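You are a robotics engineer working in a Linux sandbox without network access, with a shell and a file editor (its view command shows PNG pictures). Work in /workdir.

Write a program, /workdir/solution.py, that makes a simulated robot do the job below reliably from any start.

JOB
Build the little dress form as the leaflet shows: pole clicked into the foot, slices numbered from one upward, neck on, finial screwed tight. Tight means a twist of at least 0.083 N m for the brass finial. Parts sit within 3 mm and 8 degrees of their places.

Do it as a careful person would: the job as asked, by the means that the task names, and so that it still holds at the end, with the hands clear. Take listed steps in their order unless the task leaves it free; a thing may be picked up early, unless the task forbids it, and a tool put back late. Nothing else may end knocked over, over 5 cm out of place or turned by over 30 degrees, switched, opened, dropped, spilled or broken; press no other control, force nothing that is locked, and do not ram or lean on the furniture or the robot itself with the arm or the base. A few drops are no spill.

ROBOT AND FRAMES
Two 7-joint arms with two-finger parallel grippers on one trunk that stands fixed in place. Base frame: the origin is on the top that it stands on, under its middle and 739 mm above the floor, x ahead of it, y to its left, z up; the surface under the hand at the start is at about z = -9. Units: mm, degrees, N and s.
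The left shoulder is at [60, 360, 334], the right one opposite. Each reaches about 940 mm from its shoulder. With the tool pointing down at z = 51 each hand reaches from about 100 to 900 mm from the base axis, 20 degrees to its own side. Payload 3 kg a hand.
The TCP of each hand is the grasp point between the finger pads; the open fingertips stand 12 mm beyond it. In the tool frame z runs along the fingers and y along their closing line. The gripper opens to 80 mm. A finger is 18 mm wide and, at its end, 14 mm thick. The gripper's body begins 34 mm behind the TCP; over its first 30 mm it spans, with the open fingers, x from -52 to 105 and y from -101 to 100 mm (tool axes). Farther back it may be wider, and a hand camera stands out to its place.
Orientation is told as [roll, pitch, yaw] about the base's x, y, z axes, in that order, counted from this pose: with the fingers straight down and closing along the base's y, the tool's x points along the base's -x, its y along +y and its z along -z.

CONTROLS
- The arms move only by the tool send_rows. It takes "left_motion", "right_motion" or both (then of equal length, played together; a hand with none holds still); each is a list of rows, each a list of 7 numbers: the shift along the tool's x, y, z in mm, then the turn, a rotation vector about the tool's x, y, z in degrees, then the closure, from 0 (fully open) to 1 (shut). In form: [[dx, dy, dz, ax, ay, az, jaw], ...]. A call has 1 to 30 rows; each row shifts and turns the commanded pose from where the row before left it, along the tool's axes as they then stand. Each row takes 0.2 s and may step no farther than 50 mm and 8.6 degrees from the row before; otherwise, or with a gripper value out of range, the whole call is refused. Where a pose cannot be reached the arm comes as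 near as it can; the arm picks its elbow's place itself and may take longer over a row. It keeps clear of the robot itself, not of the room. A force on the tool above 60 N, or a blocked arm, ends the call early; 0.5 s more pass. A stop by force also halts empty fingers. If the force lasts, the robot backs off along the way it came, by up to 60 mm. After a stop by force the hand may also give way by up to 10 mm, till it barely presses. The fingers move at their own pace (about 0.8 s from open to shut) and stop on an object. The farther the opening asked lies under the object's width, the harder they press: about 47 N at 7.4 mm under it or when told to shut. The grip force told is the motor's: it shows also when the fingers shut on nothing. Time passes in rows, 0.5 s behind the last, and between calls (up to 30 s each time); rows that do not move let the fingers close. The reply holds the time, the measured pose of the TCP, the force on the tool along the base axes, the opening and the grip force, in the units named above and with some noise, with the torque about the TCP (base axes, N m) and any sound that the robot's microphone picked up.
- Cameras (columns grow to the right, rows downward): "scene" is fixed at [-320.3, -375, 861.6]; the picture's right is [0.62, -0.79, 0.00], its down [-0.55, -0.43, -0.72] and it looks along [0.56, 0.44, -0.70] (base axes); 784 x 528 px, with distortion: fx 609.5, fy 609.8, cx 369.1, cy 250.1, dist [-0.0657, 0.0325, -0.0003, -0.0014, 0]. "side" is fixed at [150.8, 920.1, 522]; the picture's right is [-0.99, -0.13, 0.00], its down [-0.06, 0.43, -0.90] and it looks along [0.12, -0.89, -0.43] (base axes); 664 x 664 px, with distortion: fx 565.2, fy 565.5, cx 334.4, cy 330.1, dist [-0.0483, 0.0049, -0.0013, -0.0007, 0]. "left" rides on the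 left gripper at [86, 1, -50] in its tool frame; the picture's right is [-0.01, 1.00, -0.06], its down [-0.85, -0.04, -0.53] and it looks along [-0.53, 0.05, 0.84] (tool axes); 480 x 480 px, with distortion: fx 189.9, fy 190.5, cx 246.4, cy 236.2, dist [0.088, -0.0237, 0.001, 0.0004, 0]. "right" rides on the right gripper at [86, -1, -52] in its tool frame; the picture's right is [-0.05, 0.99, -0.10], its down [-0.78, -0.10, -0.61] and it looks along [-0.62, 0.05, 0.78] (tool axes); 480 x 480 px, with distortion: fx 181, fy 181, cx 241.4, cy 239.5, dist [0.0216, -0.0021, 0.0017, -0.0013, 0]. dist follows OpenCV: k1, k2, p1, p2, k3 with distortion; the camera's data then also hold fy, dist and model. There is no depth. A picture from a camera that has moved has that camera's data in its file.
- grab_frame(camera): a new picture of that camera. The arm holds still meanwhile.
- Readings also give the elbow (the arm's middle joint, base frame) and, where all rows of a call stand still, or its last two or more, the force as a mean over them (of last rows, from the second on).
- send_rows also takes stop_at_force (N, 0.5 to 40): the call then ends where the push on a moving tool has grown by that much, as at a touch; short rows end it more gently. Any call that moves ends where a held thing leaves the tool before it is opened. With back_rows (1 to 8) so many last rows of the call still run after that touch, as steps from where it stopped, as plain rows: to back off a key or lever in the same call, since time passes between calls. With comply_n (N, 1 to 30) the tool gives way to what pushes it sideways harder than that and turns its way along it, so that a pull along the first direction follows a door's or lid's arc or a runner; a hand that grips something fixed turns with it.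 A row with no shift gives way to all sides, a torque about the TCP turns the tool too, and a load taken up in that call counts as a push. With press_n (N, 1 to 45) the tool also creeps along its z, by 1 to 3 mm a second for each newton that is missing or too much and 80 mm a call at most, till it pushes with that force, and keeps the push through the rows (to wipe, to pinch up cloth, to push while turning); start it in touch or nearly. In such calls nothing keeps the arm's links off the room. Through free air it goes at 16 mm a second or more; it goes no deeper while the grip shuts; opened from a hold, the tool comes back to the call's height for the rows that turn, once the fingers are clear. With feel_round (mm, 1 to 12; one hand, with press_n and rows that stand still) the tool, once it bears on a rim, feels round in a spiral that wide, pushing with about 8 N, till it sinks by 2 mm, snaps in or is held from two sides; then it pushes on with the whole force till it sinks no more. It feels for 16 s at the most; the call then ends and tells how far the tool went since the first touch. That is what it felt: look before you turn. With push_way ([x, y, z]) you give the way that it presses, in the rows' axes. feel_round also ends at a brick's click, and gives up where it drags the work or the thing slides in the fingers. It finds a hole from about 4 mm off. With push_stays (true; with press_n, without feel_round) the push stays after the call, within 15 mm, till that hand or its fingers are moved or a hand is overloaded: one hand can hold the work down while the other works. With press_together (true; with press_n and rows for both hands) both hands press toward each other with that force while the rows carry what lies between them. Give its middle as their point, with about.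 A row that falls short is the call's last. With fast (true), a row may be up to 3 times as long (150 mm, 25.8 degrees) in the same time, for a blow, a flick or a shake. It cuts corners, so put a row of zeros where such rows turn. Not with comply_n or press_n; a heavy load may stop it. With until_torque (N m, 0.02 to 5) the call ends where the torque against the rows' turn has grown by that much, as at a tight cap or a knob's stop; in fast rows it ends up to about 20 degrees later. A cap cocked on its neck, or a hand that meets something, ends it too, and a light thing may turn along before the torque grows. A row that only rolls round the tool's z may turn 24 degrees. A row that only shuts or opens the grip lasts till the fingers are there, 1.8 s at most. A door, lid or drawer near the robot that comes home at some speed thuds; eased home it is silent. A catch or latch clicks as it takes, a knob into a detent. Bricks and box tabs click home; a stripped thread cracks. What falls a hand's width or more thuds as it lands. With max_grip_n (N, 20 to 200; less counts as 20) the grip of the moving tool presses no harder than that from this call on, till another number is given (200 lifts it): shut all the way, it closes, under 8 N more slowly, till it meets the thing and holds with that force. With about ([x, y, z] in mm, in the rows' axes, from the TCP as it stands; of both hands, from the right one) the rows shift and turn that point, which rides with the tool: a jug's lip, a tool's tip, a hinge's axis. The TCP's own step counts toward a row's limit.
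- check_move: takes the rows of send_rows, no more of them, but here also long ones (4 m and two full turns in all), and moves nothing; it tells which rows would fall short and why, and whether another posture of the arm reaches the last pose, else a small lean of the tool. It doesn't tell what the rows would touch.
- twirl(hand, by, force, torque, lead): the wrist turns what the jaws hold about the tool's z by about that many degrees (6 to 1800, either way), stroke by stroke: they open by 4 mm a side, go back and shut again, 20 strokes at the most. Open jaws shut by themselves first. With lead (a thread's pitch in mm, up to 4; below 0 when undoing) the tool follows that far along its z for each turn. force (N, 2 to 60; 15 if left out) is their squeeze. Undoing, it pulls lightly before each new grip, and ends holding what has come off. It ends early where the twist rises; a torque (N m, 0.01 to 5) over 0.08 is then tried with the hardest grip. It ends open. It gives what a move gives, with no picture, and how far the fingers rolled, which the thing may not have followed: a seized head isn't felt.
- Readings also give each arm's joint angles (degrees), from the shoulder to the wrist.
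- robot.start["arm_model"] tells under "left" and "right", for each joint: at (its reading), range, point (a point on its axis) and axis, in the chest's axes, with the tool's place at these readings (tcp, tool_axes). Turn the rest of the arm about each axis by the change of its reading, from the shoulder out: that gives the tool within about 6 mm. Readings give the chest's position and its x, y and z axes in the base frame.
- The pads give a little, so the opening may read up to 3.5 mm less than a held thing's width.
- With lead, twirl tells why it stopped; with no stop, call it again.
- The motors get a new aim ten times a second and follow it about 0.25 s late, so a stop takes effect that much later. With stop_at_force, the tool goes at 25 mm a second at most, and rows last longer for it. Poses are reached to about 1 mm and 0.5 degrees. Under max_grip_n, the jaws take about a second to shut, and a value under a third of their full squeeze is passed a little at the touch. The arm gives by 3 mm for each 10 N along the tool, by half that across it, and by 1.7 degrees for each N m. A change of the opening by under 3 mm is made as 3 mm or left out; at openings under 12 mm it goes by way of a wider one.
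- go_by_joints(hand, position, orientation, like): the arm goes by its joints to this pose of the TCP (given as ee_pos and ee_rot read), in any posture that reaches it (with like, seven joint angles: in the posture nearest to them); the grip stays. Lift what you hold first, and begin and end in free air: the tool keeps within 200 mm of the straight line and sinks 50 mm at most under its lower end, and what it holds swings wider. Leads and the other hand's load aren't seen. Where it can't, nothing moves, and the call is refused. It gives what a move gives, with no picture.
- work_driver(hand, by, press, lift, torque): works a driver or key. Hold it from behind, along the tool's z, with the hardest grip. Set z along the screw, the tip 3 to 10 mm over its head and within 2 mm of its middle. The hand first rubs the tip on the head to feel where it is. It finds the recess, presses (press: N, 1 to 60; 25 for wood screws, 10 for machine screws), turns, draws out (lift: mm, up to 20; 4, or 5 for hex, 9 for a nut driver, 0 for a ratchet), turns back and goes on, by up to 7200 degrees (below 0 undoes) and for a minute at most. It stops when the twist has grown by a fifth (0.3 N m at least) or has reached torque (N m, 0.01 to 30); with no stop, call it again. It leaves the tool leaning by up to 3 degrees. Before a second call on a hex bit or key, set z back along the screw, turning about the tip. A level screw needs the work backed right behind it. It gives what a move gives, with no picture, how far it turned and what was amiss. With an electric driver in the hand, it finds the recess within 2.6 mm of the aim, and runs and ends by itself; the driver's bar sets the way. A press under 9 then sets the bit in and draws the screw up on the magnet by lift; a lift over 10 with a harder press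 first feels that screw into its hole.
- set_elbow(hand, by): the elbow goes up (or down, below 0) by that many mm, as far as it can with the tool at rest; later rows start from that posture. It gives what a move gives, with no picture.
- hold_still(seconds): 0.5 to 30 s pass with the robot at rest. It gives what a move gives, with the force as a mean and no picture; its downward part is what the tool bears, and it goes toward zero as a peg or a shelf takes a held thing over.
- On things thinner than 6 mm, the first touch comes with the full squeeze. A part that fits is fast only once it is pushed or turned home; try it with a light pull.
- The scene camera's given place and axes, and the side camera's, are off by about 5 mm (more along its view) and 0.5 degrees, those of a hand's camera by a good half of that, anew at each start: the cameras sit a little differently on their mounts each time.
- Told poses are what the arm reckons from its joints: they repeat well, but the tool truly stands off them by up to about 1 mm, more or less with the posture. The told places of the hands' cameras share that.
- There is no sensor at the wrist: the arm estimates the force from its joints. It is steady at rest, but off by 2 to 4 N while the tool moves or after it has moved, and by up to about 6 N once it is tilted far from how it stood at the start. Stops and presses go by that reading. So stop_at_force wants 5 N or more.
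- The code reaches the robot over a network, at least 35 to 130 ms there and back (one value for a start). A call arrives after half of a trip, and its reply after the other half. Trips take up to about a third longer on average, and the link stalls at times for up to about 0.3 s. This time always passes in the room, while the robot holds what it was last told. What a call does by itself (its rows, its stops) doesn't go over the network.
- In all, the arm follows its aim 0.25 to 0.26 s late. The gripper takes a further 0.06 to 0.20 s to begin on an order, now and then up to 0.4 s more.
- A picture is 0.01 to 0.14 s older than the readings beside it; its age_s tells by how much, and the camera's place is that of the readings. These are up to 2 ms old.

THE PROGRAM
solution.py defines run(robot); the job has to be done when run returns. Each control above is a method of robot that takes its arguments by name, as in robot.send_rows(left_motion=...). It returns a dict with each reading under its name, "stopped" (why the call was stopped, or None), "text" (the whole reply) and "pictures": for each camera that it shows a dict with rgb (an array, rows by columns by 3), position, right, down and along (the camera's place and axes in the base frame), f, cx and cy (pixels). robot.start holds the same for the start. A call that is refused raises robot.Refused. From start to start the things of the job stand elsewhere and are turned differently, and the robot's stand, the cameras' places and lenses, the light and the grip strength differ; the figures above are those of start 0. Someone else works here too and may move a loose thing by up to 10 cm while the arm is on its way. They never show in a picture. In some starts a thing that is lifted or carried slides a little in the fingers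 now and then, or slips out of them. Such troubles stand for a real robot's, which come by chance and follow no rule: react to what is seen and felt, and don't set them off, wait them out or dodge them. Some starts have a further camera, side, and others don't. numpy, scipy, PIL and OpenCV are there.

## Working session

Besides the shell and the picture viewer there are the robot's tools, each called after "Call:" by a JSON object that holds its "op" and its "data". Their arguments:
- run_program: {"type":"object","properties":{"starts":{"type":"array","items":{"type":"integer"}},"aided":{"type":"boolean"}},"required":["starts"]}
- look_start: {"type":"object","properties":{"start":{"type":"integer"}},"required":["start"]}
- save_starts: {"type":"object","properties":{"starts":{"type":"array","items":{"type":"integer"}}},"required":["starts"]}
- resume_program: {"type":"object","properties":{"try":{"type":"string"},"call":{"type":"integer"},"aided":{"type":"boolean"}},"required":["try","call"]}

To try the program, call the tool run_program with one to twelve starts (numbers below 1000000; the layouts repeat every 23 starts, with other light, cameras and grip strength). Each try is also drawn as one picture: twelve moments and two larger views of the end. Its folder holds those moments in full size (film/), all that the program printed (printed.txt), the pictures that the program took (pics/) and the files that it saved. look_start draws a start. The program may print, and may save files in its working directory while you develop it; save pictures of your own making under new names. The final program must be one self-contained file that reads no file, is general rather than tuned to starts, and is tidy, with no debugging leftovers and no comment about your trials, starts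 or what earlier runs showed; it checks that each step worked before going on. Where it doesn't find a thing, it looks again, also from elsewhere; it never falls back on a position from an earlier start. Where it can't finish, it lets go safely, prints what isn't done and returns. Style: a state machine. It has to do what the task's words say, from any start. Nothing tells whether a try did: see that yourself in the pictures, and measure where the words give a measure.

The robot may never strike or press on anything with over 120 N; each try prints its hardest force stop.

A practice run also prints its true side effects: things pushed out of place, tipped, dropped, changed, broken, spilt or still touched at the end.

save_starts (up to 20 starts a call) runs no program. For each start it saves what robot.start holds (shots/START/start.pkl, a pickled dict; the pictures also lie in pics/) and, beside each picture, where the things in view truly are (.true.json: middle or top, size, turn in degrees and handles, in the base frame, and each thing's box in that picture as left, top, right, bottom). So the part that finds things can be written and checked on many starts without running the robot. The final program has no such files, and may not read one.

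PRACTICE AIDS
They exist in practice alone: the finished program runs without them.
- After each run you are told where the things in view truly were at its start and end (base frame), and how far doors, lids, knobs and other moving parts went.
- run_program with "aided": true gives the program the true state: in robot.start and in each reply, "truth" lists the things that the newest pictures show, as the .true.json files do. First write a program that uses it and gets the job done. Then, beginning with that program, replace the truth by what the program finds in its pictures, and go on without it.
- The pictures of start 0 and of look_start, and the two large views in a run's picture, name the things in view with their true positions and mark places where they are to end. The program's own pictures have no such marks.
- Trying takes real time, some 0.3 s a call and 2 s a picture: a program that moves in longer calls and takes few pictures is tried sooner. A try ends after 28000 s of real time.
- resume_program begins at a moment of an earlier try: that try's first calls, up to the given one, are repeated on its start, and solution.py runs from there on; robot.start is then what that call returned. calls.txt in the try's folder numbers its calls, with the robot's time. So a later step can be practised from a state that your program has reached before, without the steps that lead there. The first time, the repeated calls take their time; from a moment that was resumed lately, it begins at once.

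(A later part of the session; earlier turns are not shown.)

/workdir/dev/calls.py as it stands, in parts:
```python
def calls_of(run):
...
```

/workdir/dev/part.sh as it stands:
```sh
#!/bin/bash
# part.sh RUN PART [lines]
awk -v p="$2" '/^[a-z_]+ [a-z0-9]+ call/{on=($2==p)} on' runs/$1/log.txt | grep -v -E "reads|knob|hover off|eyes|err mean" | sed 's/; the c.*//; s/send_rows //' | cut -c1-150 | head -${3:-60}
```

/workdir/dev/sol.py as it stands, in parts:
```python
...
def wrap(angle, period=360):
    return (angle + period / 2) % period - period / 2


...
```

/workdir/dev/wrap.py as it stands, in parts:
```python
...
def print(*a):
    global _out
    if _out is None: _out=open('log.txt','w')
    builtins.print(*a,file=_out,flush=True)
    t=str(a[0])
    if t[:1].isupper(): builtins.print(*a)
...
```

View /workdir/runs/038_start17/film.png

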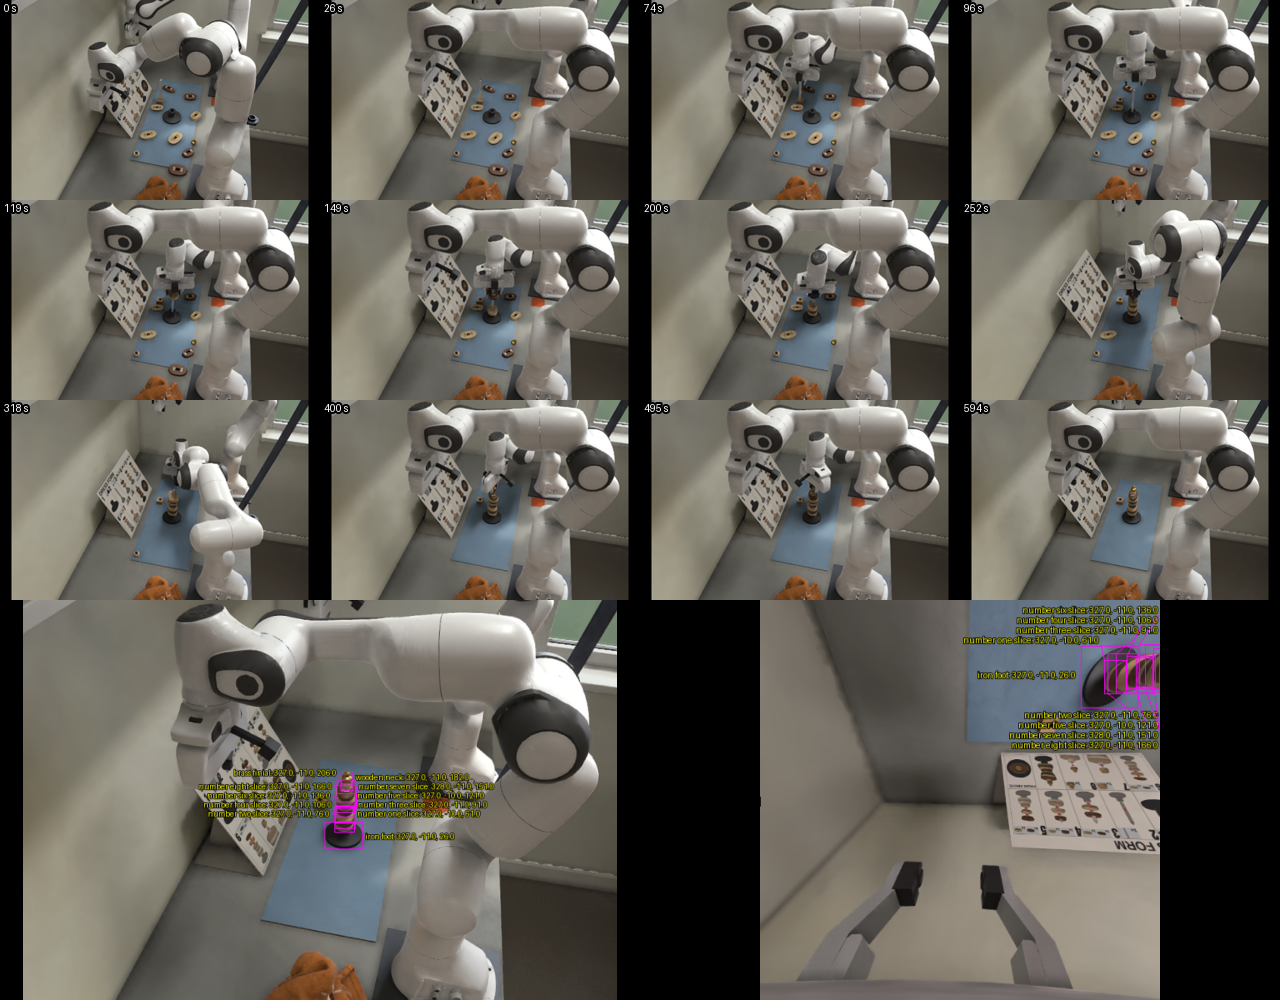

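```bash
cd /workdir && dev/part.sh 038_start20 finial 90 | grep -v -E "^(regrip|screw|tighten)" ; echo; dev/part.sh 038_start14 finial 120 | grep -v -E "^(regrip|screw|tighten)"; cat dev/calls.py; cat dev/twists.py
```

```text
fetch finial call 288 pic 73 t 496.2
   recognise finial 0.74
   load 1 0.77 [ -0.31   0.73 -12.06]
   held right [ -0.31   0.73 -12.06] [ 0.  -0.5 -0.3] w 25.9 tool [404.7 292.6  75.4] [  0.1  -0.1 163.9]
line_up finial call 297 pic 75 t 538.5
   load 1 0.77 [ -0.33   0.7  -11.99]
   form 0.72 tip 0.74 [-0.15  0.06  0.01]
   held right [ -0.33   0.7  -11.99] [-0.  -0.7 -0.6] w 25.9 tool [387.9  41.8 229.1] [ -0.1   0.9 108. ]
lower finial call 300 pic 76 t 542.3
   ! 302 ['stopped in row 4 (right hand): the force on the tool changed by as much as was asked; the ']
   lowered 4.0 [0. 0.] off [ 0.26 -0.13]
   ! 304 ['stopped in row 3 (right hand): the torque grew by the amount asked
   twist 0.00 [0.3 1.3 1. ] [388.   41.4 212.6] -35.9
   twist 0.15 [-1.4  0.1  0.4] [387.3  41.  208.1] 87.4
   twist 0.11 [0.  0.5 1.1] [386.7  40.4 208.1] 91.9
   twist 0.00 [0.5 0.6 0.9] [387.7  40.7 208.6] 84.1
   twist 0.01 [-0.8  0.   0.5] [387.5  40.9 208.6] 88.5
   twist 0.01 [-0.1 -0.8  1.1] [387.4  40.9 208.8] 84.7
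   twist 0.02 [ 0.3 -0.7  0.8] [387.5  40.8 208.5] 89.0
   ! 373 ['stopped in row 28 (right hand): the torque grew by the amount asked
   twist 0.18 [ 0.5 -0.2  0.5] [386.4  40.8 207.6] 45.4
inspect finial call 376 pic 76 t 679.1
   mounted finial 0.71 [ 0.35 -0.66  1.08]
leave finial call 378 pic 77 t 680.3
The dress form is built.

fetch finial call 251 pic 55 t 376.4
   recognise finial 0.91
   load 1 0.79 [ -0.82   0.07 -12.93]
   held right [ -0.82   0.07 -12.93] [  0.6  -0.7 -75.2] w 26.2 tool [265.  409.7  81.3] [ 0.   0.  90.3]
line_up finial call 264 pic 57 t 403.2
   load 1 0.84 [ -0.74   0.16 -13.  ]
   form 0.68 tip 0.62 [ 0.08  0.01 -0.03]
   held right [ -0.74   0.16 -13.  ] [  0.5  -0.5 -74.8] w 26.2 tool [356.2 132.3 238. ] [ 0.6  0.8 65.1]
lower finial call 269 pic 58 t 412.5
   ! 271 ['stopped in row 4 (right hand): the force on the tool changed by as much as was asked; the ']
   lowered 2.3 [0. 0.] off [-0.21  0.33]
   ! 273 ['stopped in row 8 (right hand): the torque grew by the amount asked
   twist 0.01 [-0.6  0.  -0.1] [356.7 131.9 223.1] 53.0
   twist 0.00 [ 0.3 -0.3  0.5] [356.3 131.7 216.8] 84.9
   ! 292 ['stopped in row 16 (right hand): the torque grew by the amount asked
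   twist -0.01 [0.4 1.1 1.3] [355.9 132.2 217.1] -45.2
   ! 301 ['stopped in row 3 (right hand): the torque grew by the amount asked
   twist 0.00 [0.6 0.  1.1] [356.  131.7 218.2] -155.0
   twist -0.01 [0.7 0.1 1.5] [356.1 131.8 217. ] 84.3
   twist 0.01 [ 0.5  0.5 -2.1] [355.7 131.9 217.1] 79.8
   twist 0.00 [-0.1  1.4  0.3] [356.1 131.9 217.1] 83.7
   ! 340 ['stopped in row 23 (right hand): the torque grew by the amount asked
   twist 0.04 [ 0.7 -0.4  0.1] [356.2 132.  216.7] 8.2
   twist 0.16 [-1.  -0.5 -0.6] [355.7 131.1 218.5] 83.1
   ! 359 ['stopped in row 14 (right hand): the torque grew by the amount asked
   twist -0.01 [0.  0.2 0.3] [355.3 132.8 218.2] -59.5
   ! 368 ['stopped in row 9 (right hand): the torque grew by the amount asked
   twist -0.02 [1.2 2.8 0.3] [355.6 131.6 217. ] -102.7
   twist 0.03 [ 0.5  1.  -0.3] [356.2 131.1 217.1] 77.7
   ! 387 ['stopped in row 10 (right hand): the torque grew by the amount asked
   twist 0.01 [ 0.   1.5 -0.6] [355.9 131.6 217.2] -94.9
   ! 396 ['stopped in row 23 (right hand): the torque grew by the amount asked
   twist 0.00 [0.8 1.  0.5] [356.5 131.7 217.4] 10.8
   ! 405 ['stopped in row 5 (right hand): the torque grew by the amount asked
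   twist -0.02 [-0.1  0.2  0. ] [355.6 131.8 217.2] -127.8
   ! 414 ['stopped in row 23 (right hand): the torque grew by the amount asked
   twist 0.16 [-0.6  0.6  0.9] [356.4 131.8 217.4] -14.1
inspect finial call 417 pic 58 t 674.5
   mounted finial 0.77 [-0.21  0.06  0.19]
leave finial call 419 pic 59 t 675.7
The dress form is built.
def calls_of(run):
    f=open(f'/workdir/runs/{run}/log.pkl','rb'); out=[None]; st=('?',dict(arm='right',count=0))
    while True:
        try: name,kw,r=pickle.load(f)
        except Exception: break
        if name=='start': out[0]=(name,kw,r,None); continue
        if name=='state': st=(kw,r); continue
        out.append((name,kw,r,st))
    return out
def show_calls(run,a,b):
    C=calls_of(run)
    for i in range(a,min(b+1,len(C))):
        name,kw,r,st=C[i]; s=st[1]['arm'] if 'hand' not in kw else kw['hand']
        for k in kw:
            if k.endswith('_motion'): s=k[:-7]
        if isinstance(r,str): print(i,name,'REFUSED',r[:80]); continue
        if name=='grab_frame': print(i,st[0],'pic',kw); continue
        m=kw.get(s+'_motion'); o={k:v for k,v in kw.items() if not k.endswith('_motion') and k not in('like','position','orientation','hand')}
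        print(i,st[0],name[:6],s[0],(len(m),np.sum(m,0)[:6].round(1).tolist(),round(m[-1][6],2)) if m else '',o or '',r[s+'_ee_pos'],r[s+'_ee_rot'],'F',r[s+'_wrist_force'],'Tz',r[s+'_wrist_torque'][2],'w',r[s+'_width'],(r['stopped'] or '')[:30],r.get('heard',''),'t',r['clock'])
import re
for run in sys.argv[2:]:
    C=calls_of(run); out=[]
    for i in range(1,len(C)-1):
        if C[i][3][0]=='tighten' and C[i-1][3][1] is not C[i][3][1]:
            s=C[i][3][1]['arm']; g=lambda k,n:np.array(C[k][2][s+'_'+n])
            rows=C[i-1][1].get(s+'_motion'); st=re.search(r'row (\d+)',C[i-1][2]['text']) if C[i-1][2]['stopped'] else None
            out.append(f"   stroke {rows[0][5]*len(rows):4.0f} stop {st and int(st[1])*8} g {g(i,'finger_force'):.0f} Tz pre {g(i-2,'wrist_torque')[2]:5.2f} end {g(i-1,'wrist_torque')[2]:5.2f} +10 {g(i,'wrist_torque')[2]:5.2f} open {g(i+1,'wrist_torque')[2]:5.2f} => {g(i,'wrist_torque')[2]-g(i+1,'wrist_torque')[2]:5.2f} dyaw {wrap(g(i,'ee_rot')[2]-g(i+1,'ee_rot')[2]):4.1f} dq7 {(g(i+1,'joint angles')-g(i,'joint angles'))[6]:4.1f} dF {(g(i,'wrist_force')-g(i+1,'wrist_force')).round(1)} dp {(g(i,'ee_pos')-g(i+1,'ee_pos')).round(1)}")
    print(run); print('\n'.join(out[-int(sys.argv[1]):]))
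```

```bash
cd /workdir && ./py 20 038_start20 038_start14 038_start17 038_start18 038_start12 038_start13 < dev/twists.py
```

```text
038_start20
   stroke  136 stop 24 g 41 Tz pre -0.03 end -0.05 +10 -0.03 open  0.13 => -0.16 dyaw  8.3 dq7  8.2 dF [-1.3 -0.7  0. ] dp [0.  0.1 0. ]
   stroke   16 stop None g 24 Tz pre  0.08 end -0.07 +10 -0.10 open  0.03 => -0.13 dyaw  7.9 dq7  8.0 dF [-0.3 -0.7 -0.6] dp [ 0.1 -0.2  0.2]
   stroke   16 stop None g 23 Tz pre  0.08 end -0.11 +10 -0.11 open  0.03 => -0.14 dyaw  8.2 dq7  8.2 dF [-3.2  2.2 -0.2] dp [0.1 0.  0. ]
   stroke   24 stop None g 24 Tz pre  0.01 end -0.06 +10 -0.08 open  0.10 => -0.18 dyaw  7.8 dq7  7.7 dF [-1.2 -0.6  0.2] dp [-0.1  0.1  0. ]
   stroke   16 stop None g 25 Tz pre -0.03 end -0.14 +10 -0.14 open  0.03 => -0.17 dyaw  7.9 dq7  7.7 dF [ 0.7 -0.9  1.1] dp [-0.1  0.1  0.1]
   stroke    8 stop None g 25 Tz pre -0.08 end  0.02 +10  0.11 open -0.09 =>  0.20 dyaw  8.2 dq7  8.1 dF [1.3 0.9 0.6] dp [-0.1  0.1  0. ]
   stroke   16 stop None g 24 Tz pre -0.06 end  0.05 +10  0.05 open -0.16 =>  0.21 dyaw  8.3 dq7  8.3 dF [0.2 0.7 0.3] dp [0. 0. 0.]
   stroke  240 stop 224 g 24 Tz pre  0.20 end -0.03 +10 -0.05 open  0.18 => -0.23 dyaw  7.6 dq7  7.6 dF [-0.1  0.8  0.5] dp [ 0.1 -0.1  0.1]
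038_start14
   stroke   88 stop 64 g 40 Tz pre -0.13 end -0.06 +10 -0.07 open -0.05 => -0.02 dyaw  7.9 dq7  7.7 dF [0.5 0.7 1. ] dp [-0.1  0.1  0.1]
   stroke   24 stop None g 27 Tz pre -0.08 end -0.14 +10 -0.13 open  0.00 => -0.13 dyaw  7.9 dq7  7.6 dF [ 0.5  0.6 -0.2] dp [-0.1  0.1  0. ]
   stroke  240 stop 128 g 28 Tz pre -0.10 end -0.01 +10 -0.01 open -0.06 =>  0.05 dyaw  7.8 dq7  7.8 dF [-2.1 -1.  -0.5] dp [ 0.2  0.  -0.2]
   stroke  240 stop 24 g 28 Tz pre -0.17 end -0.15 +10 -0.14 open -0.12 => -0.02 dyaw  8.2 dq7  8.2 dF [-1.8 -0.9 -0.1] dp [0.2 0.  0. ]
   stroke   16 stop None g 27 Tz pre -0.04 end  0.04 +10  0.05 open -0.10 =>  0.15 dyaw  7.9 dq7  7.7 dF [1.7 0.9 0.3] dp [-0.1  0.   0. ]
   stroke    8 stop None g 25 Tz pre -0.02 end -0.12 +10 -0.15 open -0.10 => -0.05 dyaw  7.7 dq7  7.4 dF [ 0.8 -0.5  3. ] dp [-0.1  0.   0. ]
   stroke   16 stop None g 25 Tz pre -0.08 end  0.02 +10  0.00 open -0.15 =>  0.15 dyaw  8.0 dq7  7.7 dF [ 0.4 -0.5  0.3] dp [-0.1  0.   0.1]
   stroke  240 stop 184 g 27 Tz pre -0.12 end -0.13 +10 -0.13 open  0.03 => -0.16 dyaw  7.9 dq7  7.7 dF [-0.3  1.3  1.3] dp [-0.1  0.   0. ]
   stroke    8 stop None g 26 Tz pre -0.12 end -0.04 +10 -0.07 open -0.04 => -0.03 dyaw  7.8 dq7  7.7 dF [1.7 0.2 0.7] dp [0. 0. 0.]
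   stroke  240 stop 112 g 27 Tz pre -0.16 end -0.07 +10 -0.08 open -0.13 =>  0.05 dyaw  8.3 dq7  8.2 dF [ 0.6 -0.2 -0.3] dp [-0.1 -0.2  0. ]
   stroke  240 stop 72 g 27 Tz pre -0.14 end -0.01 +10 -0.01 open -0.08 =>  0.07 dyaw  8.0 dq7  7.9 dF [-0.5 -0.2  0. ] dp [0.  0.2 0.2]
   stroke   16 stop None g 28 Tz pre -0.06 end -0.01 +10 -0.01 open -0.01 =>  0.00 dyaw  8.0 dq7  8.0 dF [0.9 0.3 1.7] dp [0.4 0.1 0. ]
   stroke  240 stop 80 g 27 Tz pre -0.11 end -0.06 +10 -0.06 open -0.08 =>  0.02 dyaw  7.9 dq7  7.8 dF [ 1.6 -1.1  0.7] dp [0.  0.  0.1]
   stroke  240 stop 184 g 27 Tz pre -0.12 end -0.09 +10 -0.10 open -0.13 =>  0.03 dyaw  7.8 dq7  7.8 dF [-0.2  0.3 -0.2] dp [0.1 0.  0.1]
   stroke  240 stop 40 g 28 Tz pre -0.13 end  0.06 +10  0.06 open -0.07 =>  0.13 dyaw  7.9 dq7  7.9 dF [1.1 0.4 2.1] dp [0.2 0.  0. ]
   stroke  240 stop 184 g 26 Tz pre -0.04 end -0.06 +10 -0.08 open  0.18 => -0.26 dyaw  7.9 dq7  7.8 dF [ 1.1  0.1 -0.5] dp [ 0.  -0.1  0. ]
038_start17
   stroke  144 stop 40 g 42 Tz pre -0.11 end -0.12 +10 -0.09 open  0.00 => -0.09 dyaw  8.0 dq7  7.6 dF [ 1.2  0.6 -1.4] dp [-0.3 -0.1 -0.3]
   stroke   16 stop None g 24 Tz pre -0.03 end -0.04 +10 -0.05 open -0.06 =>  0.01 dyaw  8.0 dq7  8.1 dF [0.3 0.2 0.2] dp [ 0.1 -0.4  0.1]
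   stroke  240 stop 88 g 25 Tz pre -0.02 end -0.08 +10 -0.08 open -0.14 =>  0.06 dyaw  7.9 dq7  7.8 dF [-1.  -0.2 -1.2] dp [0.  0.1 0. ]
   stroke  240 stop 48 g 25 Tz pre -0.05 end -0.19 +10 -0.20 open  0.12 => -0.32 dyaw  8.2 dq7  8.2 dF [-0.5  0.7 -0.5] dp [ 0.2 -0.1  0.1]
   stroke  240 stop 24 g 24 Tz pre -0.15 end -0.10 +10 -0.10 open -0.07 => -0.03 dyaw  8.0 dq7  8.0 dF [-2.5  2.3 -1.6] dp [0.1 0.  0. ]
   stroke   24 stop None g 23 Tz pre  0.00 end -0.05 +10 -0.10 open -0.12 =>  0.02 dyaw  7.7 dq7  7.6 dF [-3.6 -0.9  0.3] dp [-0.1  0.   0. ]
   stroke  240 stop 16 g 27 Tz pre -0.24 end  0.13 +10  0.14 open  0.15 => -0.01 dyaw  8.0 dq7  7.9 dF [-0.1  0.1  1. ] dp [ 0.2 -0.1  0. ]
   stroke   16 stop None g 28 Tz pre  0.06 end -0.14 +10 -0.16 open  0.12 => -0.28 dyaw  7.8 dq7  7.8 dF [-0.2 -0.4 -1.4] dp [0. 0. 0.]
   stroke   16 stop None g 25 Tz pre  0.20 end  0.07 +10  0.05 open -0.04 =>  0.09 dyaw  8.1 dq7  8.0 dF [ 2.2 -0.2 -0.3] dp [0.1 0.2 0.1]
   stroke  240 stop 240 g 28 Tz pre -0.06 end  0.19 +10  0.19 open  0.05 =>  0.14 dyaw  8.0 dq7  8.0 dF [ 1.4 -1.3  0.7] dp [ 0.  -0.1  0.1]
   stroke   24 stop None g 28 Tz pre -0.01 end -0.14 +10 -0.15 open -0.11 => -0.04 dyaw  8.2 dq7  7.9 dF [-0.4 -1.5  0.2] dp [0.  0.2 0.1]
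   stroke  240 stop 24 g 27 Tz pre -0.08 end  0.05 +10  0.06 open -0.17 =>  0.23 dyaw  7.8 dq7  7.7 dF [ 0.5  1.3 -0.8] dp [0.1 0.  0. ]
   stroke  240 stop 184 g 26 Tz pre -0.01 end -0.02 +10 -0.04 open  0.26 => -0.30 dyaw  7.2 dq7  7.3 dF [0.5 0.1 0.6] dp [ 0.1 -0.1  0. ]
   stroke  240 stop 16 g 26 Tz pre  0.07 end -0.05 +10 -0.04 open  0.37 => -0.41 dyaw  7.5 dq7  7.3 dF [1.  0.1 0.7] dp [0. 0. 0.]
038_start18
   stroke   -8 stop 8 g 42 Tz pre  0.11 end  0.08 +10  0.08 open  0.11 => -0.03 dyaw  7.8 dq7  7.7 dF [ 0.3 -0.5  1.2] dp [0.  0.1 0. ]
   stroke  240 stop 80 g 25 Tz pre  0.01 end  0.14 +10  0.15 open  0.09 =>  0.06 dyaw  7.8 dq7  7.8 dF [-0.5  0.   0.4] dp [0.2 0.1 0. ]
   stroke   16 stop None g 28 Tz pre -0.08 end -0.14 +10 -0.13 open -0.01 => -0.12 dyaw  8.3 dq7  8.3 dF [-0.9 -1.2  0.1] dp [-0.1 -0.2  0. ]
   stroke   16 stop None g 23 Tz pre -0.04 end  0.01 +10 -0.02 open  0.02 => -0.04 dyaw  7.8 dq7  7.8 dF [ 0.1  0.1 -0.7] dp [-0.2  0.   0. ]
   stroke  240 stop 160 g 25 Tz pre -0.07 end  0.11 +10  0.12 open  0.07 =>  0.05 dyaw  7.7 dq7  7.7 dF [-0.1  0.   1. ] dp [0.1 0.  0. ]
   stroke   16 stop None g 26 Tz pre -0.02 end -0.04 +10 -0.08 open -0.01 => -0.07 dyaw  8.2 dq7  8.1 dF [ 0.  -0.8 -1.1] dp [-0.1  0.2  0. ]
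   stroke  240 stop 152 g 27 Tz pre -0.05 end  0.09 +10  0.09 open  0.19 => -0.10 dyaw  8.3 dq7  8.1 dF [0.4 0.4 0.3] dp [0.  0.2 0. ]
   stroke   24 stop None g 28 Tz pre  0.06 end -0.17 +10 -0.17 open -0.07 => -0.10 dyaw  8.2 dq7  8.2 dF [-0.4 -0.9 -0.9] dp [ 0.  -0.1  0. ]
   stroke   16 stop None g 28 Tz pre  0.06 end  0.01 +10 -0.02 open  0.09 => -0.11 dyaw  7.9 dq7  7.8 dF [-0.6  0.9  0. ] dp [0. 0. 0.]
   stroke    8 stop None g 27 Tz pre -0.09 end -0.10 +10 -0.09 open -0.04 => -0.05 dyaw  8.0 dq7  7.9 dF [2.5 0.2 1. ] dp [-0.1  0.   0. ]
   stroke   16 stop None g 28 Tz pre -0.06 end  0.08 +10  0.09 open  0.15 => -0.06 dyaw  8.0 dq7  7.9 dF [-0.4  0.7  1.1] dp [0.1 0.  0. ]
   stroke    8 stop None g 28 Tz pre  0.07 end  0.03 +10  0.01 open  0.04 => -0.03 dyaw  7.9 dq7  7.9 dF [ 0.2 -0.1  0.1] dp [ 0.1 -0.1  0.1]
   stroke  240 stop 32 g 28 Tz pre -0.08 end  0.09 +10  0.11 open  0.06 =>  0.05 dyaw  8.0 dq7  8.0 dF [ 1.2 -0.6 -1.6] dp [0. 0. 0.]
   stroke  240 stop 24 g 22 Tz pre -0.04 end  0.16 +10  0.18 open  0.17 =>  0.01 dyaw  7.9 dq7  7.9 dF [ 0.2 -0.7  0.4] dp [ 0.  -0.1  0. ]
   stroke  240 stop 32 g 24 Tz pre  0.09 end  0.33 +10  0.35 open  0.29 =>  0.06 dyaw  7.6 dq7  7.5 dF [-0.2  1.2 -1.3] dp [0.1 0.  0. ]
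038_start12
   stroke   56 stop None g 52 Tz pre  0.17 end  0.06 +10  0.05 open  0.09 => -0.04 dyaw  8.2 dq7 -8.4 dF [-0.3  0.2 -1.1] dp [0.2 0.  0. ]
   stroke   24 stop None g 27 Tz pre  0.14 end  0.16 +10  0.13 open  0.17 => -0.04 dyaw  8.1 dq7 -8.0 dF [-1.5 -1.1  0.3] dp [ 0.  -0.1  0. ]
   stroke  240 stop 24 g 27 Tz pre -0.02 end  0.10 +10  0.10 open  0.17 => -0.07 dyaw  8.2 dq7 -8.2 dF [ 0.4 -0.9  1.5] dp [ 0.1 -0.1  0. ]
   stroke   16 stop None g 26 Tz pre  0.03 end  0.17 +10  0.15 open  0.11 =>  0.04 dyaw  7.7 dq7 -7.8 dF [-0.6  1.2  0. ] dp [ 0.  -0.1  0. ]
   stroke   16 stop None g 26 Tz pre -0.05 end -0.01 +10 -0.02 open -0.03 =>  0.01 dyaw  8.1 dq7 -8.2 dF [ 0.9 -0.9  2.5] dp [0.  0.1 0. ]
   stroke  240 stop 32 g 26 Tz pre  0.02 end  0.20 +10  0.22 open -0.07 =>  0.29 dyaw  7.9 dq7 -7.9 dF [ 0.6 -0.2  0.9] dp [0. 0. 0.]
   stroke   16 stop None g 26 Tz pre  0.11 end  0.10 +10  0.08 open  0.14 => -0.06 dyaw  8.0 dq7 -7.8 dF [-0.5  1.1  0.9] dp [0.  0.  0.1]
   stroke    8 stop None g 26 Tz pre  0.05 end  0.04 +10  0.04 open -0.04 =>  0.08 dyaw  7.8 dq7 -7.9 dF [-0.3 -1.5 -0.5] dp [ 0.  -0.1  0. ]
   stroke   16 stop None g 32 Tz pre  0.13 end  0.14 +10  0.17 open  0.26 => -0.09 dyaw  7.8 dq7 -7.9 dF [-1.  -0.9 -1.6] dp [0.  0.1 0. ]
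   stroke  240 stop 72 g 27 Tz pre -0.01 end  0.15 +10  0.19 open  0.26 => -0.07 dyaw  7.9 dq7 -7.8 dF [-0.9 -1.5  1.8] dp [-0.1  0.2 -0.1]
   stroke  240 stop 112 g 30 Tz pre  0.13 end -0.03 +10 -0.04 open  0.32 => -0.36 dyaw  7.5 dq7 -7.4 dF [-1. -3.  1.] dp [-0.6  0.7 -0.2]
   stroke  240 stop 32 g 29 Tz pre  0.18 end -0.08 +10 -0.06 open  0.46 => -0.52 dyaw  7.4 dq7 -7.6 dF [-0.6  0.9  0.7] dp [-0.2 -0.2  0. ]
038_start13
   stroke  240 stop 64 g 61 Tz pre  0.01 end  0.16 +10  0.16 open  0.10 =>  0.06 dyaw  8.1 dq7 -7.8 dF [-0.7  0.9  0.3] dp [0.1 0.  0. ]
   stroke   16 stop None g 30 Tz pre  0.00 end -0.03 +10 -0.05 open  0.08 => -0.13 dyaw  7.8 dq7 -7.6 dF [-0.8 -0.4  0.7] dp [0. 0. 0.]
   stroke  240 stop 112 g 30 Tz pre  0.10 end  0.29 +10  0.29 open  0.12 =>  0.17 dyaw  8.2 dq7 -8.0 dF [0.2 0.6 1.5] dp [0.1 0.  0. ]
   stroke  240 stop 168 g 29 Tz pre  0.04 end  0.22 +10  0.21 open  0.15 =>  0.06 dyaw  8.1 dq7 -7.9 dF [-0.1  0.4 -0.3] dp [0.1 0.  0. ]
   stroke   24 stop None g 30 Tz pre  0.03 end  0.12 +10  0.12 open  0.04 =>  0.08 dyaw  7.8 dq7 -7.6 dF [ 1.3  1.6 -1.2] dp [0.  0.1 0. ]
   stroke    8 stop None g 31 Tz pre  0.23 end  0.26 +10  0.27 open  0.20 =>  0.07 dyaw  8.1 dq7 -8.1 dF [-0.9 -1.5  0.7] dp [0.1 0.  0. ]
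   stroke  240 stop 152 g 29 Tz pre  0.07 end  0.22 +10  0.22 open  0.13 =>  0.09 dyaw  8.0 dq7 -7.7 dF [ 0.4 -0.9 -0.8] dp [0.1 0.  0. ]
   stroke   16 stop None g 29 Tz pre  0.12 end  0.15 +10  0.13 open -0.04 =>  0.17 dyaw  7.7 dq7 -7.5 dF [-0.3 -0.3  1.6] dp [0.  0.1 0. ]
   stroke  240 stop 168 g 29 Tz pre  0.01 end  0.29 +10  0.28 open  0.19 =>  0.09 dyaw  7.7 dq7 -7.6 dF [-0.3 -1.1  1.8] dp [-0.1  0.1  0. ]
   stroke  240 stop 32 g 30 Tz pre -0.06 end  0.12 +10  0.12 open  0.15 => -0.03 dyaw  8.0 dq7 -7.8 dF [ 1.2  0.3 -0.2] dp [ 0.  -0.1  0. ]
   stroke   16 stop None g 30 Tz pre  0.11 end -0.01 +10  0.01 open  0.04 => -0.03 dyaw  7.7 dq7 -7.6 dF [ 0.2 -0.4  0.7] dp [-0.1  0.   0. ]
   stroke    8 stop None g 29 Tz pre  0.16 end  0.06 +10  0.08 open  0.10 => -0.02 dyaw  8.3 dq7 -8.1 dF [-0.1 -1.2  0.7] dp [-0.1  0.   0. ]
   stroke    8 stop None g 30 Tz pre  0.10 end  0.11 +10  0.09 open  0.14 => -0.05 dyaw  7.8 dq7 -7.6 dF [-1.2 -0.6  1.7] dp [ 0.  -0.1  0. ]
   stroke  240 stop 72 g 28 Tz pre  0.08 end  0.02 +10  0.03 open  0.71 => -0.68 dyaw  6.9 dq7 -6.9 dF [0.6 0.3 0.6] dp [-0.1 -0.1  0. ]
   stroke  240 stop 16 g 32 Tz pre  0.16 end  0.19 +10  0.20 open  0.72 => -0.52 dyaw  7.2 dq7 -6.5 dF [ 0.9 -1.1 -0.4] dp [ 0.  -0.1 -0.1]
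```

```bash
cd /workdir && cat > dev/twists.py <<'E'
import re
for run in sys.argv[2:]:
    C=calls_of(run); out=[]; total=0
    for i in range(1,len(C)-2):
        if C[i][3][0]=='tighten' and C[i-1][3][1] is not C[i][3][1]:
            s=C[i][3][1]['arm']; g=lambda k,n:np.array(C[k][2][s+'_'+n])
            j=i-1
            while C[j][3][0]=='screw': j-=1
            turn=abs(g(i+1,'joint angles')[6]-g(j,'joint angles')[6]); total+=turn
            out.append(f"  {turn:4.0f}{'*' if C[i-1][2]['stopped'] else ' '} sum {total/360:.1f} w {g(j,'width'):.1f} {g(i+1,'width'):.1f} Tz pre {g(j,'wrist_torque')[2]:5.2f} end {g(i,'wrist_torque')[2]:5.2f} +8 {g(i+1,'wrist_torque')[2]:5.2f} open {g(i+2,'wrist_torque')[2]:5.2f} => {g(i+1,'wrist_torque')[2]-g(i+2,'wrist_torque')[2]:5.2f} dyaw {wrap(g(i+1,'ee_rot')[2]-g(i+2,'ee_rot')[2]):4.1f} dF {(g(i+1,'wrist_force')-g(i+2,'wrist_force')).round(1)} dT {(g(i+1,'wrist_torque')-g(i+2,'wrist_torque'))[:2].round(2)} z {g(j,'ee_pos')[2]} {g(j+1,'ee_pos')[2]} {g(i-1,'ee_pos')[2]} Fz {g(j+1,'wrist_force')[2]} {g(i-1,'wrist_force')[2]}")
    print(run); print('\n'.join(out[-int(sys.argv[1]):]))
E
./py 20 038_start20 038_start14 038_start17 038_start18 < dev/twists.py
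```

```text
038_start20
    20* sum 0.1 w 25.9 25.9 Tz pre -0.02 end -0.03 +8  0.13 open  0.13 =>  0.00 dyaw  0.0 dF [ 0.  -0.2  0.1] dT [-0.01 -0.01] z 212.6 212.6 212.6 Fz 6.4 1.2
   264  sum 0.8 w 26.4 26.4 Tz pre  0.13 end -0.10 +8  0.03 open -0.12 =>  0.15 dyaw  0.0 dF [3.4 0.1 0.3] dT [-0.02 -0.09] z 208.9 208.9 208.4 Fz 3.9 2.2
   264  sum 1.5 w 25.8 25.4 Tz pre  0.11 end -0.11 +8  0.03 open -0.08 =>  0.11 dyaw -0.5 dF [ 2.6 -1.9  3.8] dT [-0.08  0.26] z 209.8 209.8 208.4 Fz 5.1 4.4
   271  sum 2.3 w 26.2 26.1 Tz pre  0.07 end -0.08 +8  0.10 open  0.10 =>  0.00 dyaw  0.0 dF [ 0.1  0.1 -0.1] dT [0.01 0.01] z 209.4 209.5 208.7 Fz 5.6 3.7
   263  sum 3.0 w 25.3 25.3 Tz pre  0.13 end -0.14 +8  0.03 open  0.02 =>  0.01 dyaw -0.1 dF [0. 0. 0.] dT [ 0.01 -0.01] z 209.4 209.4 208.7 Fz 5.9 3.9
   255  sum 3.7 w 26.1 25.9 Tz pre  0.03 end  0.11 +8 -0.09 open -0.10 =>  0.01 dyaw  0.0 dF [0.  0.1 0. ] dT [-0.01  0.02] z 209.8 209.8 208.9 Fz 5.6 5.7
   263  sum 4.4 w 26.4 26.4 Tz pre  0.17 end  0.05 +8 -0.16 open -0.18 =>  0.02 dyaw  0.0 dF [ 0.4 -0.1  0.1] dT [0. 0.] z 209.4 209.4 208.5 Fz 5.6 3.9
   215* sum 5.0 w 26.4 26.2 Tz pre  0.20 end -0.05 +8  0.18 open  0.00 =>  0.18 dyaw  0.6 dF [ 0.1 -0.3  0.7] dT [0.03 0.  ] z 209.0 209.0 207.7 Fz 6.1 1.7
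038_start14
    59* sum 0.2 w 26.2 26.2 Tz pre -0.13 end -0.07 +8 -0.05 open -0.06 =>  0.01 dyaw  0.0 dF [ 0.1 -0.1  0.2] dT [0.02 0.01] z 223.4 223.4 223.3 Fz 4.8 1.9
   266  sum 0.9 w 25.7 25.7 Tz pre  0.08 end -0.13 +8  0.00 open  0.00 =>  0.00 dyaw  0.0 dF [-0.1  0.3  0.4] dT [0.01 0.01] z 217.7 217.7 216.9 Fz 3.7 3.0
   125* sum 1.2 w 26.2 26.2 Tz pre -0.10 end -0.01 +8 -0.06 open -0.05 => -0.01 dyaw  0.0 dF [ 0.5 -0.1  0.3] dT [-0.02  0.02] z 217.4 217.3 217.0 Fz 5.9 1.3
    27* sum 1.3 w 25.7 25.7 Tz pre -0.17 end -0.14 +8 -0.12 open -0.12 =>  0.00 dyaw  0.0 dF [ 0.5  0.1 -0.2] dT [-0.03  0.01] z 218.4 218.4 218.3 Fz 3.9 1.1
   259  sum 2.0 w 26.6 26.6 Tz pre  0.04 end  0.05 +8 -0.10 open -0.09 => -0.01 dyaw  0.0 dF [0.1 0.2 0.1] dT [-0.01 -0.02] z 217.9 217.9 217.1 Fz 4.6 4.5
   251  sum 2.7 w 26.2 25.7 Tz pre  0.01 end -0.15 +8 -0.10 open -0.11 =>  0.01 dyaw  0.0 dF [0.1 0.1 0.3] dT [ 0.   -0.01] z 217.9 217.9 217.2 Fz 3.9 3.6
   258  sum 3.5 w 26.2 25.7 Tz pre -0.13 end  0.00 +8 -0.15 open -0.15 =>  0.00 dyaw  0.0 dF [ 0.  -0.1  0. ] dT [ 0.01 -0.01] z 218.0 218.0 217.2 Fz 5.5 3.0
   180* sum 4.0 w 26.4 26.4 Tz pre -0.12 end -0.13 +8  0.03 open -0.01 =>  0.04 dyaw  0.0 dF [-0.2  0.7  0.5] dT [-0.03 -0.07] z 217.6 217.6 216.8 Fz 4.1 2.3
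   251  sum 4.7 w 26.4 26.2 Tz pre -0.10 end -0.07 +8 -0.04 open -0.20 =>  0.16 dyaw  0.0 dF [0.6 1.8 0.8] dT [-0.14 -0.1 ] z 218.1 218.1 217.5 Fz 6.0 3.5
   113* sum 5.0 w 26.6 26.6 Tz pre -0.16 end -0.08 +8 -0.13 open -0.12 => -0.01 dyaw -0.1 dF [0.5 0.4 0.4] dT [-0.04  0.02] z 218.4 218.4 218.3 Fz 4.7 0.6
    74* sum 5.2 w 26.2 26.2 Tz pre -0.14 end -0.01 +8 -0.08 open -0.06 => -0.02 dyaw -0.1 dF [-0.2  0.2  0.1] dT [0.02 0.  ] z 217.4 217.4 217.2 Fz 2.9 0.6
   259  sum 5.9 w 25.5 25.5 Tz pre  0.04 end -0.01 +8 -0.01 open -0.04 =>  0.03 dyaw  0.0 dF [1.2 1.  0.2] dT [-0.02 -0.09] z 217.7 217.7 217.0 Fz 5.2 4.1
    83* sum 6.1 w 26.2 26.2 Tz pre -0.11 end -0.06 +8 -0.08 open -0.09 =>  0.01 dyaw  0.0 dF [-0.5  0.7  0.1] dT [-0.02  0.  ] z 217.5 217.5 217.3 Fz 4.3 0.1
   184* sum 6.6 w 26.4 26.4 Tz pre -0.11 end -0.10 +8 -0.13 open -0.13 =>  0.00 dyaw  0.0 dF [ 0.2 -0.1  0. ] dT [-0.01 -0.02] z 218.0 218.0 217.5 Fz 4.0 0.7
    38* sum 6.7 w 26.4 26.4 Tz pre -0.12 end  0.06 +8 -0.07 open -0.05 => -0.02 dyaw  0.0 dF [ 0.4 -0.3  0. ] dT [-0.01  0.01] z 217.3 217.3 217.2 Fz 5.0 2.1
   172* sum 7.2 w 25.5 25.5 Tz pre -0.04 end -0.08 +8  0.18 open  0.02 =>  0.16 dyaw  0.5 dF [0.  0.2 0.2] dT [-0.05  0.  ] z 217.9 217.9 217.4 Fz 4.9 1.0
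038_start17
    36* sum 0.1 w 25.7 25.7 Tz pre -0.11 end -0.09 +8  0.00 open -0.02 =>  0.02 dyaw  0.0 dF [-0.1 -0.2  0.2] dT [0.01 0.02] z 211.2 211.2 211.1 Fz 5.3 0.2
   262  sum 0.8 w 25.9 25.4 Tz pre  0.03 end -0.05 +8 -0.06 open  0.05 => -0.11 dyaw  0.0 dF [-0.5  1.6 -0.6] dT [0.06 0.06] z 207.3 207.3 206.5 Fz 3.4 3.1
    86* sum 1.1 w 26.2 25.9 Tz pre -0.02 end -0.08 +8 -0.14 open -0.13 => -0.01 dyaw -0.1 dF [0.1 0.  0. ] dT [-0.01  0.01] z 207.6 207.6 207.4 Fz 5.0 -1.5
    51* sum 1.2 w 25.4 25.4 Tz pre -0.09 end -0.20 +8  0.12 open  0.13 => -0.01 dyaw  0.0 dF [-0.1 -0.1  0.1] dT [0.01 0.  ] z 207.3 207.3 207.2 Fz 6.8 0.4
    23* sum 1.3 w 25.7 25.4 Tz pre -0.19 end -0.10 +8 -0.07 open -0.08 =>  0.01 dyaw  0.0 dF [ 0.1 -0.3  0.1] dT [0. 0.] z 206.9 206.9 206.7 Fz 5.1 -0.2
   269  sum 2.0 w 25.7 25.4 Tz pre -0.01 end -0.10 +8 -0.12 open -0.11 => -0.01 dyaw  0.0 dF [0.1 0.  0.1] dT [0.   0.02] z 207.4 207.4 206.2 Fz 5.6 3.0
    13* sum 2.1 w 25.9 25.9 Tz pre -0.23 end  0.14 +8  0.15 open  0.14 =>  0.01 dyaw -0.1 dF [ 0.3 -0.2  0. ] dT [0.   0.03] z 207.4 207.4 207.4 Fz 4.2 0.5
   261  sum 2.8 w 25.9 25.9 Tz pre  0.06 end -0.16 +8  0.12 open  0.11 =>  0.01 dyaw  0.0 dF [-0.1 -0.1  0. ] dT [0. 0.] z 207.1 207.1 206.5 Fz 3.3 2.7
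   261  sum 3.5 w 25.1 25.1 Tz pre  0.07 end  0.05 +8 -0.04 open -0.02 => -0.02 dyaw  0.0 dF [0.1 0.2 0.4] dT [-0.01 -0.01] z 207.6 207.6 207.0 Fz 3.8 5.0
   246* sum 4.2 w 25.9 25.7 Tz pre -0.05 end  0.19 +8  0.05 open  0.05 =>  0.00 dyaw  0.0 dF [ 0.2 -0.1  0.1] dT [ 0.02 -0.01] z 207.6 207.6 206.9 Fz 4.3 1.3
   270  sum 4.9 w 26.2 26.2 Tz pre -0.02 end -0.15 +8 -0.11 open -0.13 =>  0.02 dyaw  0.0 dF [2.6 0.2 0.9] dT [0.   0.04] z 207.4 207.3 206.7 Fz 3.8 3.8
    17* sum 5.0 w 26.2 26.2 Tz pre -0.05 end  0.06 +8 -0.17 open -0.17 =>  0.00 dyaw  0.0 dF [-0.2 -0.3  0.1] dT [0.04 0.  ] z 207.1 207.1 207.1 Fz 5.1 0.8
   174* sum 5.5 w 25.7 25.1 Tz pre  0.01 end -0.04 +8  0.26 open  0.00 =>  0.26 dyaw  1.1 dF [-1.1 -0.8  0.2] dT [-0.03 -0.15] z 207.3 207.3 206.7 Fz 4.9 0.9
     8* sum 5.5 w 25.1 25.9 Tz pre  0.02 end -0.04 +8  0.37 open  0.10 =>  0.27 dyaw  0.6 dF [-0.2 -0.2  0.6] dT [0.02 0.04] z 207.3 207.3 207.2 Fz 4.5 1.5
038_start18
     2* sum 0.0 w 27.2 27.0 Tz pre  0.11 end  0.08 +8  0.11 open  0.09 =>  0.02 dyaw  0.0 dF [-0.6  0.2 -0.1] dT [-0.01 -0.04] z 225.6 225.6 225.4 Fz 5.2 0.5
    83* sum 0.2 w 27.5 27.5 Tz pre  0.01 end  0.15 +8  0.09 open  0.08 =>  0.01 dyaw  0.0 dF [ 0.2 -0.3  0. ] dT [0.01 0.01] z 220.0 220.0 219.8 Fz 3.0 0.3
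   263  sum 1.0 w 27.5 27.5 Tz pre -0.02 end -0.13 +8 -0.01 open -0.08 =>  0.07 dyaw  0.0 dF [-2.4 -1.8  0.8] dT [0.09 0.01] z 219.9 219.9 219.4 Fz 3.2 2.1
   263  sum 1.7 w 26.8 26.5 Tz pre  0.12 end -0.02 +8  0.02 open  0.02 =>  0.00 dyaw  0.0 dF [-0.4 -0.2  0.2] dT [-0.01 -0.02] z 220.2 219.9 219.2 Fz 3.4 1.1
   155* sum 2.1 w 27.0 27.0 Tz pre -0.09 end  0.12 +8  0.07 open  0.07 =>  0.00 dyaw  0.5 dF [0.  0.2 0.2] dT [-0.06  0.01] z 220.3 220.3 219.8 Fz 4.3 0.5
   263  sum 2.9 w 27.5 27.5 Tz pre -0.02 end -0.08 +8 -0.01 open  0.02 => -0.03 dyaw  0.0 dF [-0.4  0.2  0. ] dT [-0.02  0.  ] z 220.2 220.2 219.3 Fz 4.9 2.3
   147* sum 3.3 w 26.5 26.5 Tz pre -0.06 end  0.09 +8  0.19 open  0.18 =>  0.01 dyaw  0.0 dF [ 0.   0.  -0.1] dT [0.03 0.04] z 220.3 220.3 219.9 Fz 4.0 -0.7
   271  sum 4.0 w 27.5 27.5 Tz pre  0.14 end -0.17 +8 -0.07 open -0.04 => -0.03 dyaw  0.0 dF [-0.3  0.2  0.3] dT [ 0.02 -0.01] z 220.4 220.4 219.5 Fz 4.6 1.7
   262  sum 4.7 w 27.2 27.2 Tz pre  0.06 end -0.02 +8  0.09 open  0.10 => -0.01 dyaw  0.0 dF [0.1 0.  0.1] dT [-0.01  0.  ] z 220.2 220.2 219.6 Fz 3.3 2.0
   254  sum 5.5 w 26.2 26.2 Tz pre  0.01 end -0.09 +8 -0.04 open -0.06 =>  0.02 dyaw  0.0 dF [0.2 0.1 0.3] dT [-0.02 -0.02] z 220.7 220.6 219.9 Fz 4.1 4.2
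   262  sum 6.2 w 27.0 27.0 Tz pre -0.01 end  0.09 +8  0.15 open  0.14 =>  0.01 dyaw  0.0 dF [ 0.3 -0.3  0.2] dT [ 0.02 -0.01] z 220.0 220.0 219.1 Fz 2.6 2.4
   255  sum 6.9 w 27.2 27.2 Tz pre  0.01 end  0.01 +8  0.04 open  0.01 =>  0.03 dyaw  0.0 dF [ 0.4 -0.1  0.1] dT [0.05 0.  ] z 220.3 220.3 219.6 Fz 4.1 2.2
    24* sum 7.0 w 27.2 27.2 Tz pre -0.08 end  0.11 +8  0.06 open -0.02 =>  0.08 dyaw  0.0 dF [-0.3 -0.1  0.1] dT [-0.01 -0.03] z 220.0 220.0 219.9 Fz 4.9 -1.1
    17* sum 7.0 w 26.8 27.0 Tz pre -0.02 end  0.18 +8  0.17 open -0.05 =>  0.22 dyaw  0.5 dF [-0.3  0.3 -0.2] dT [-0.04 -0.04] z 220.3 220.3 219.8 Fz 4.4 -0.1
    20* sum 7.1 w 27.0 27.0 Tz pre  0.08 end  0.35 +8  0.29 open  0.00 =>  0.29 dyaw  0.5 dF [ 0.3 -0.3  0.2] dT [-0.04  0.  ] z 220.8 220.8 220.0 Fz 3.5 -1.0
```

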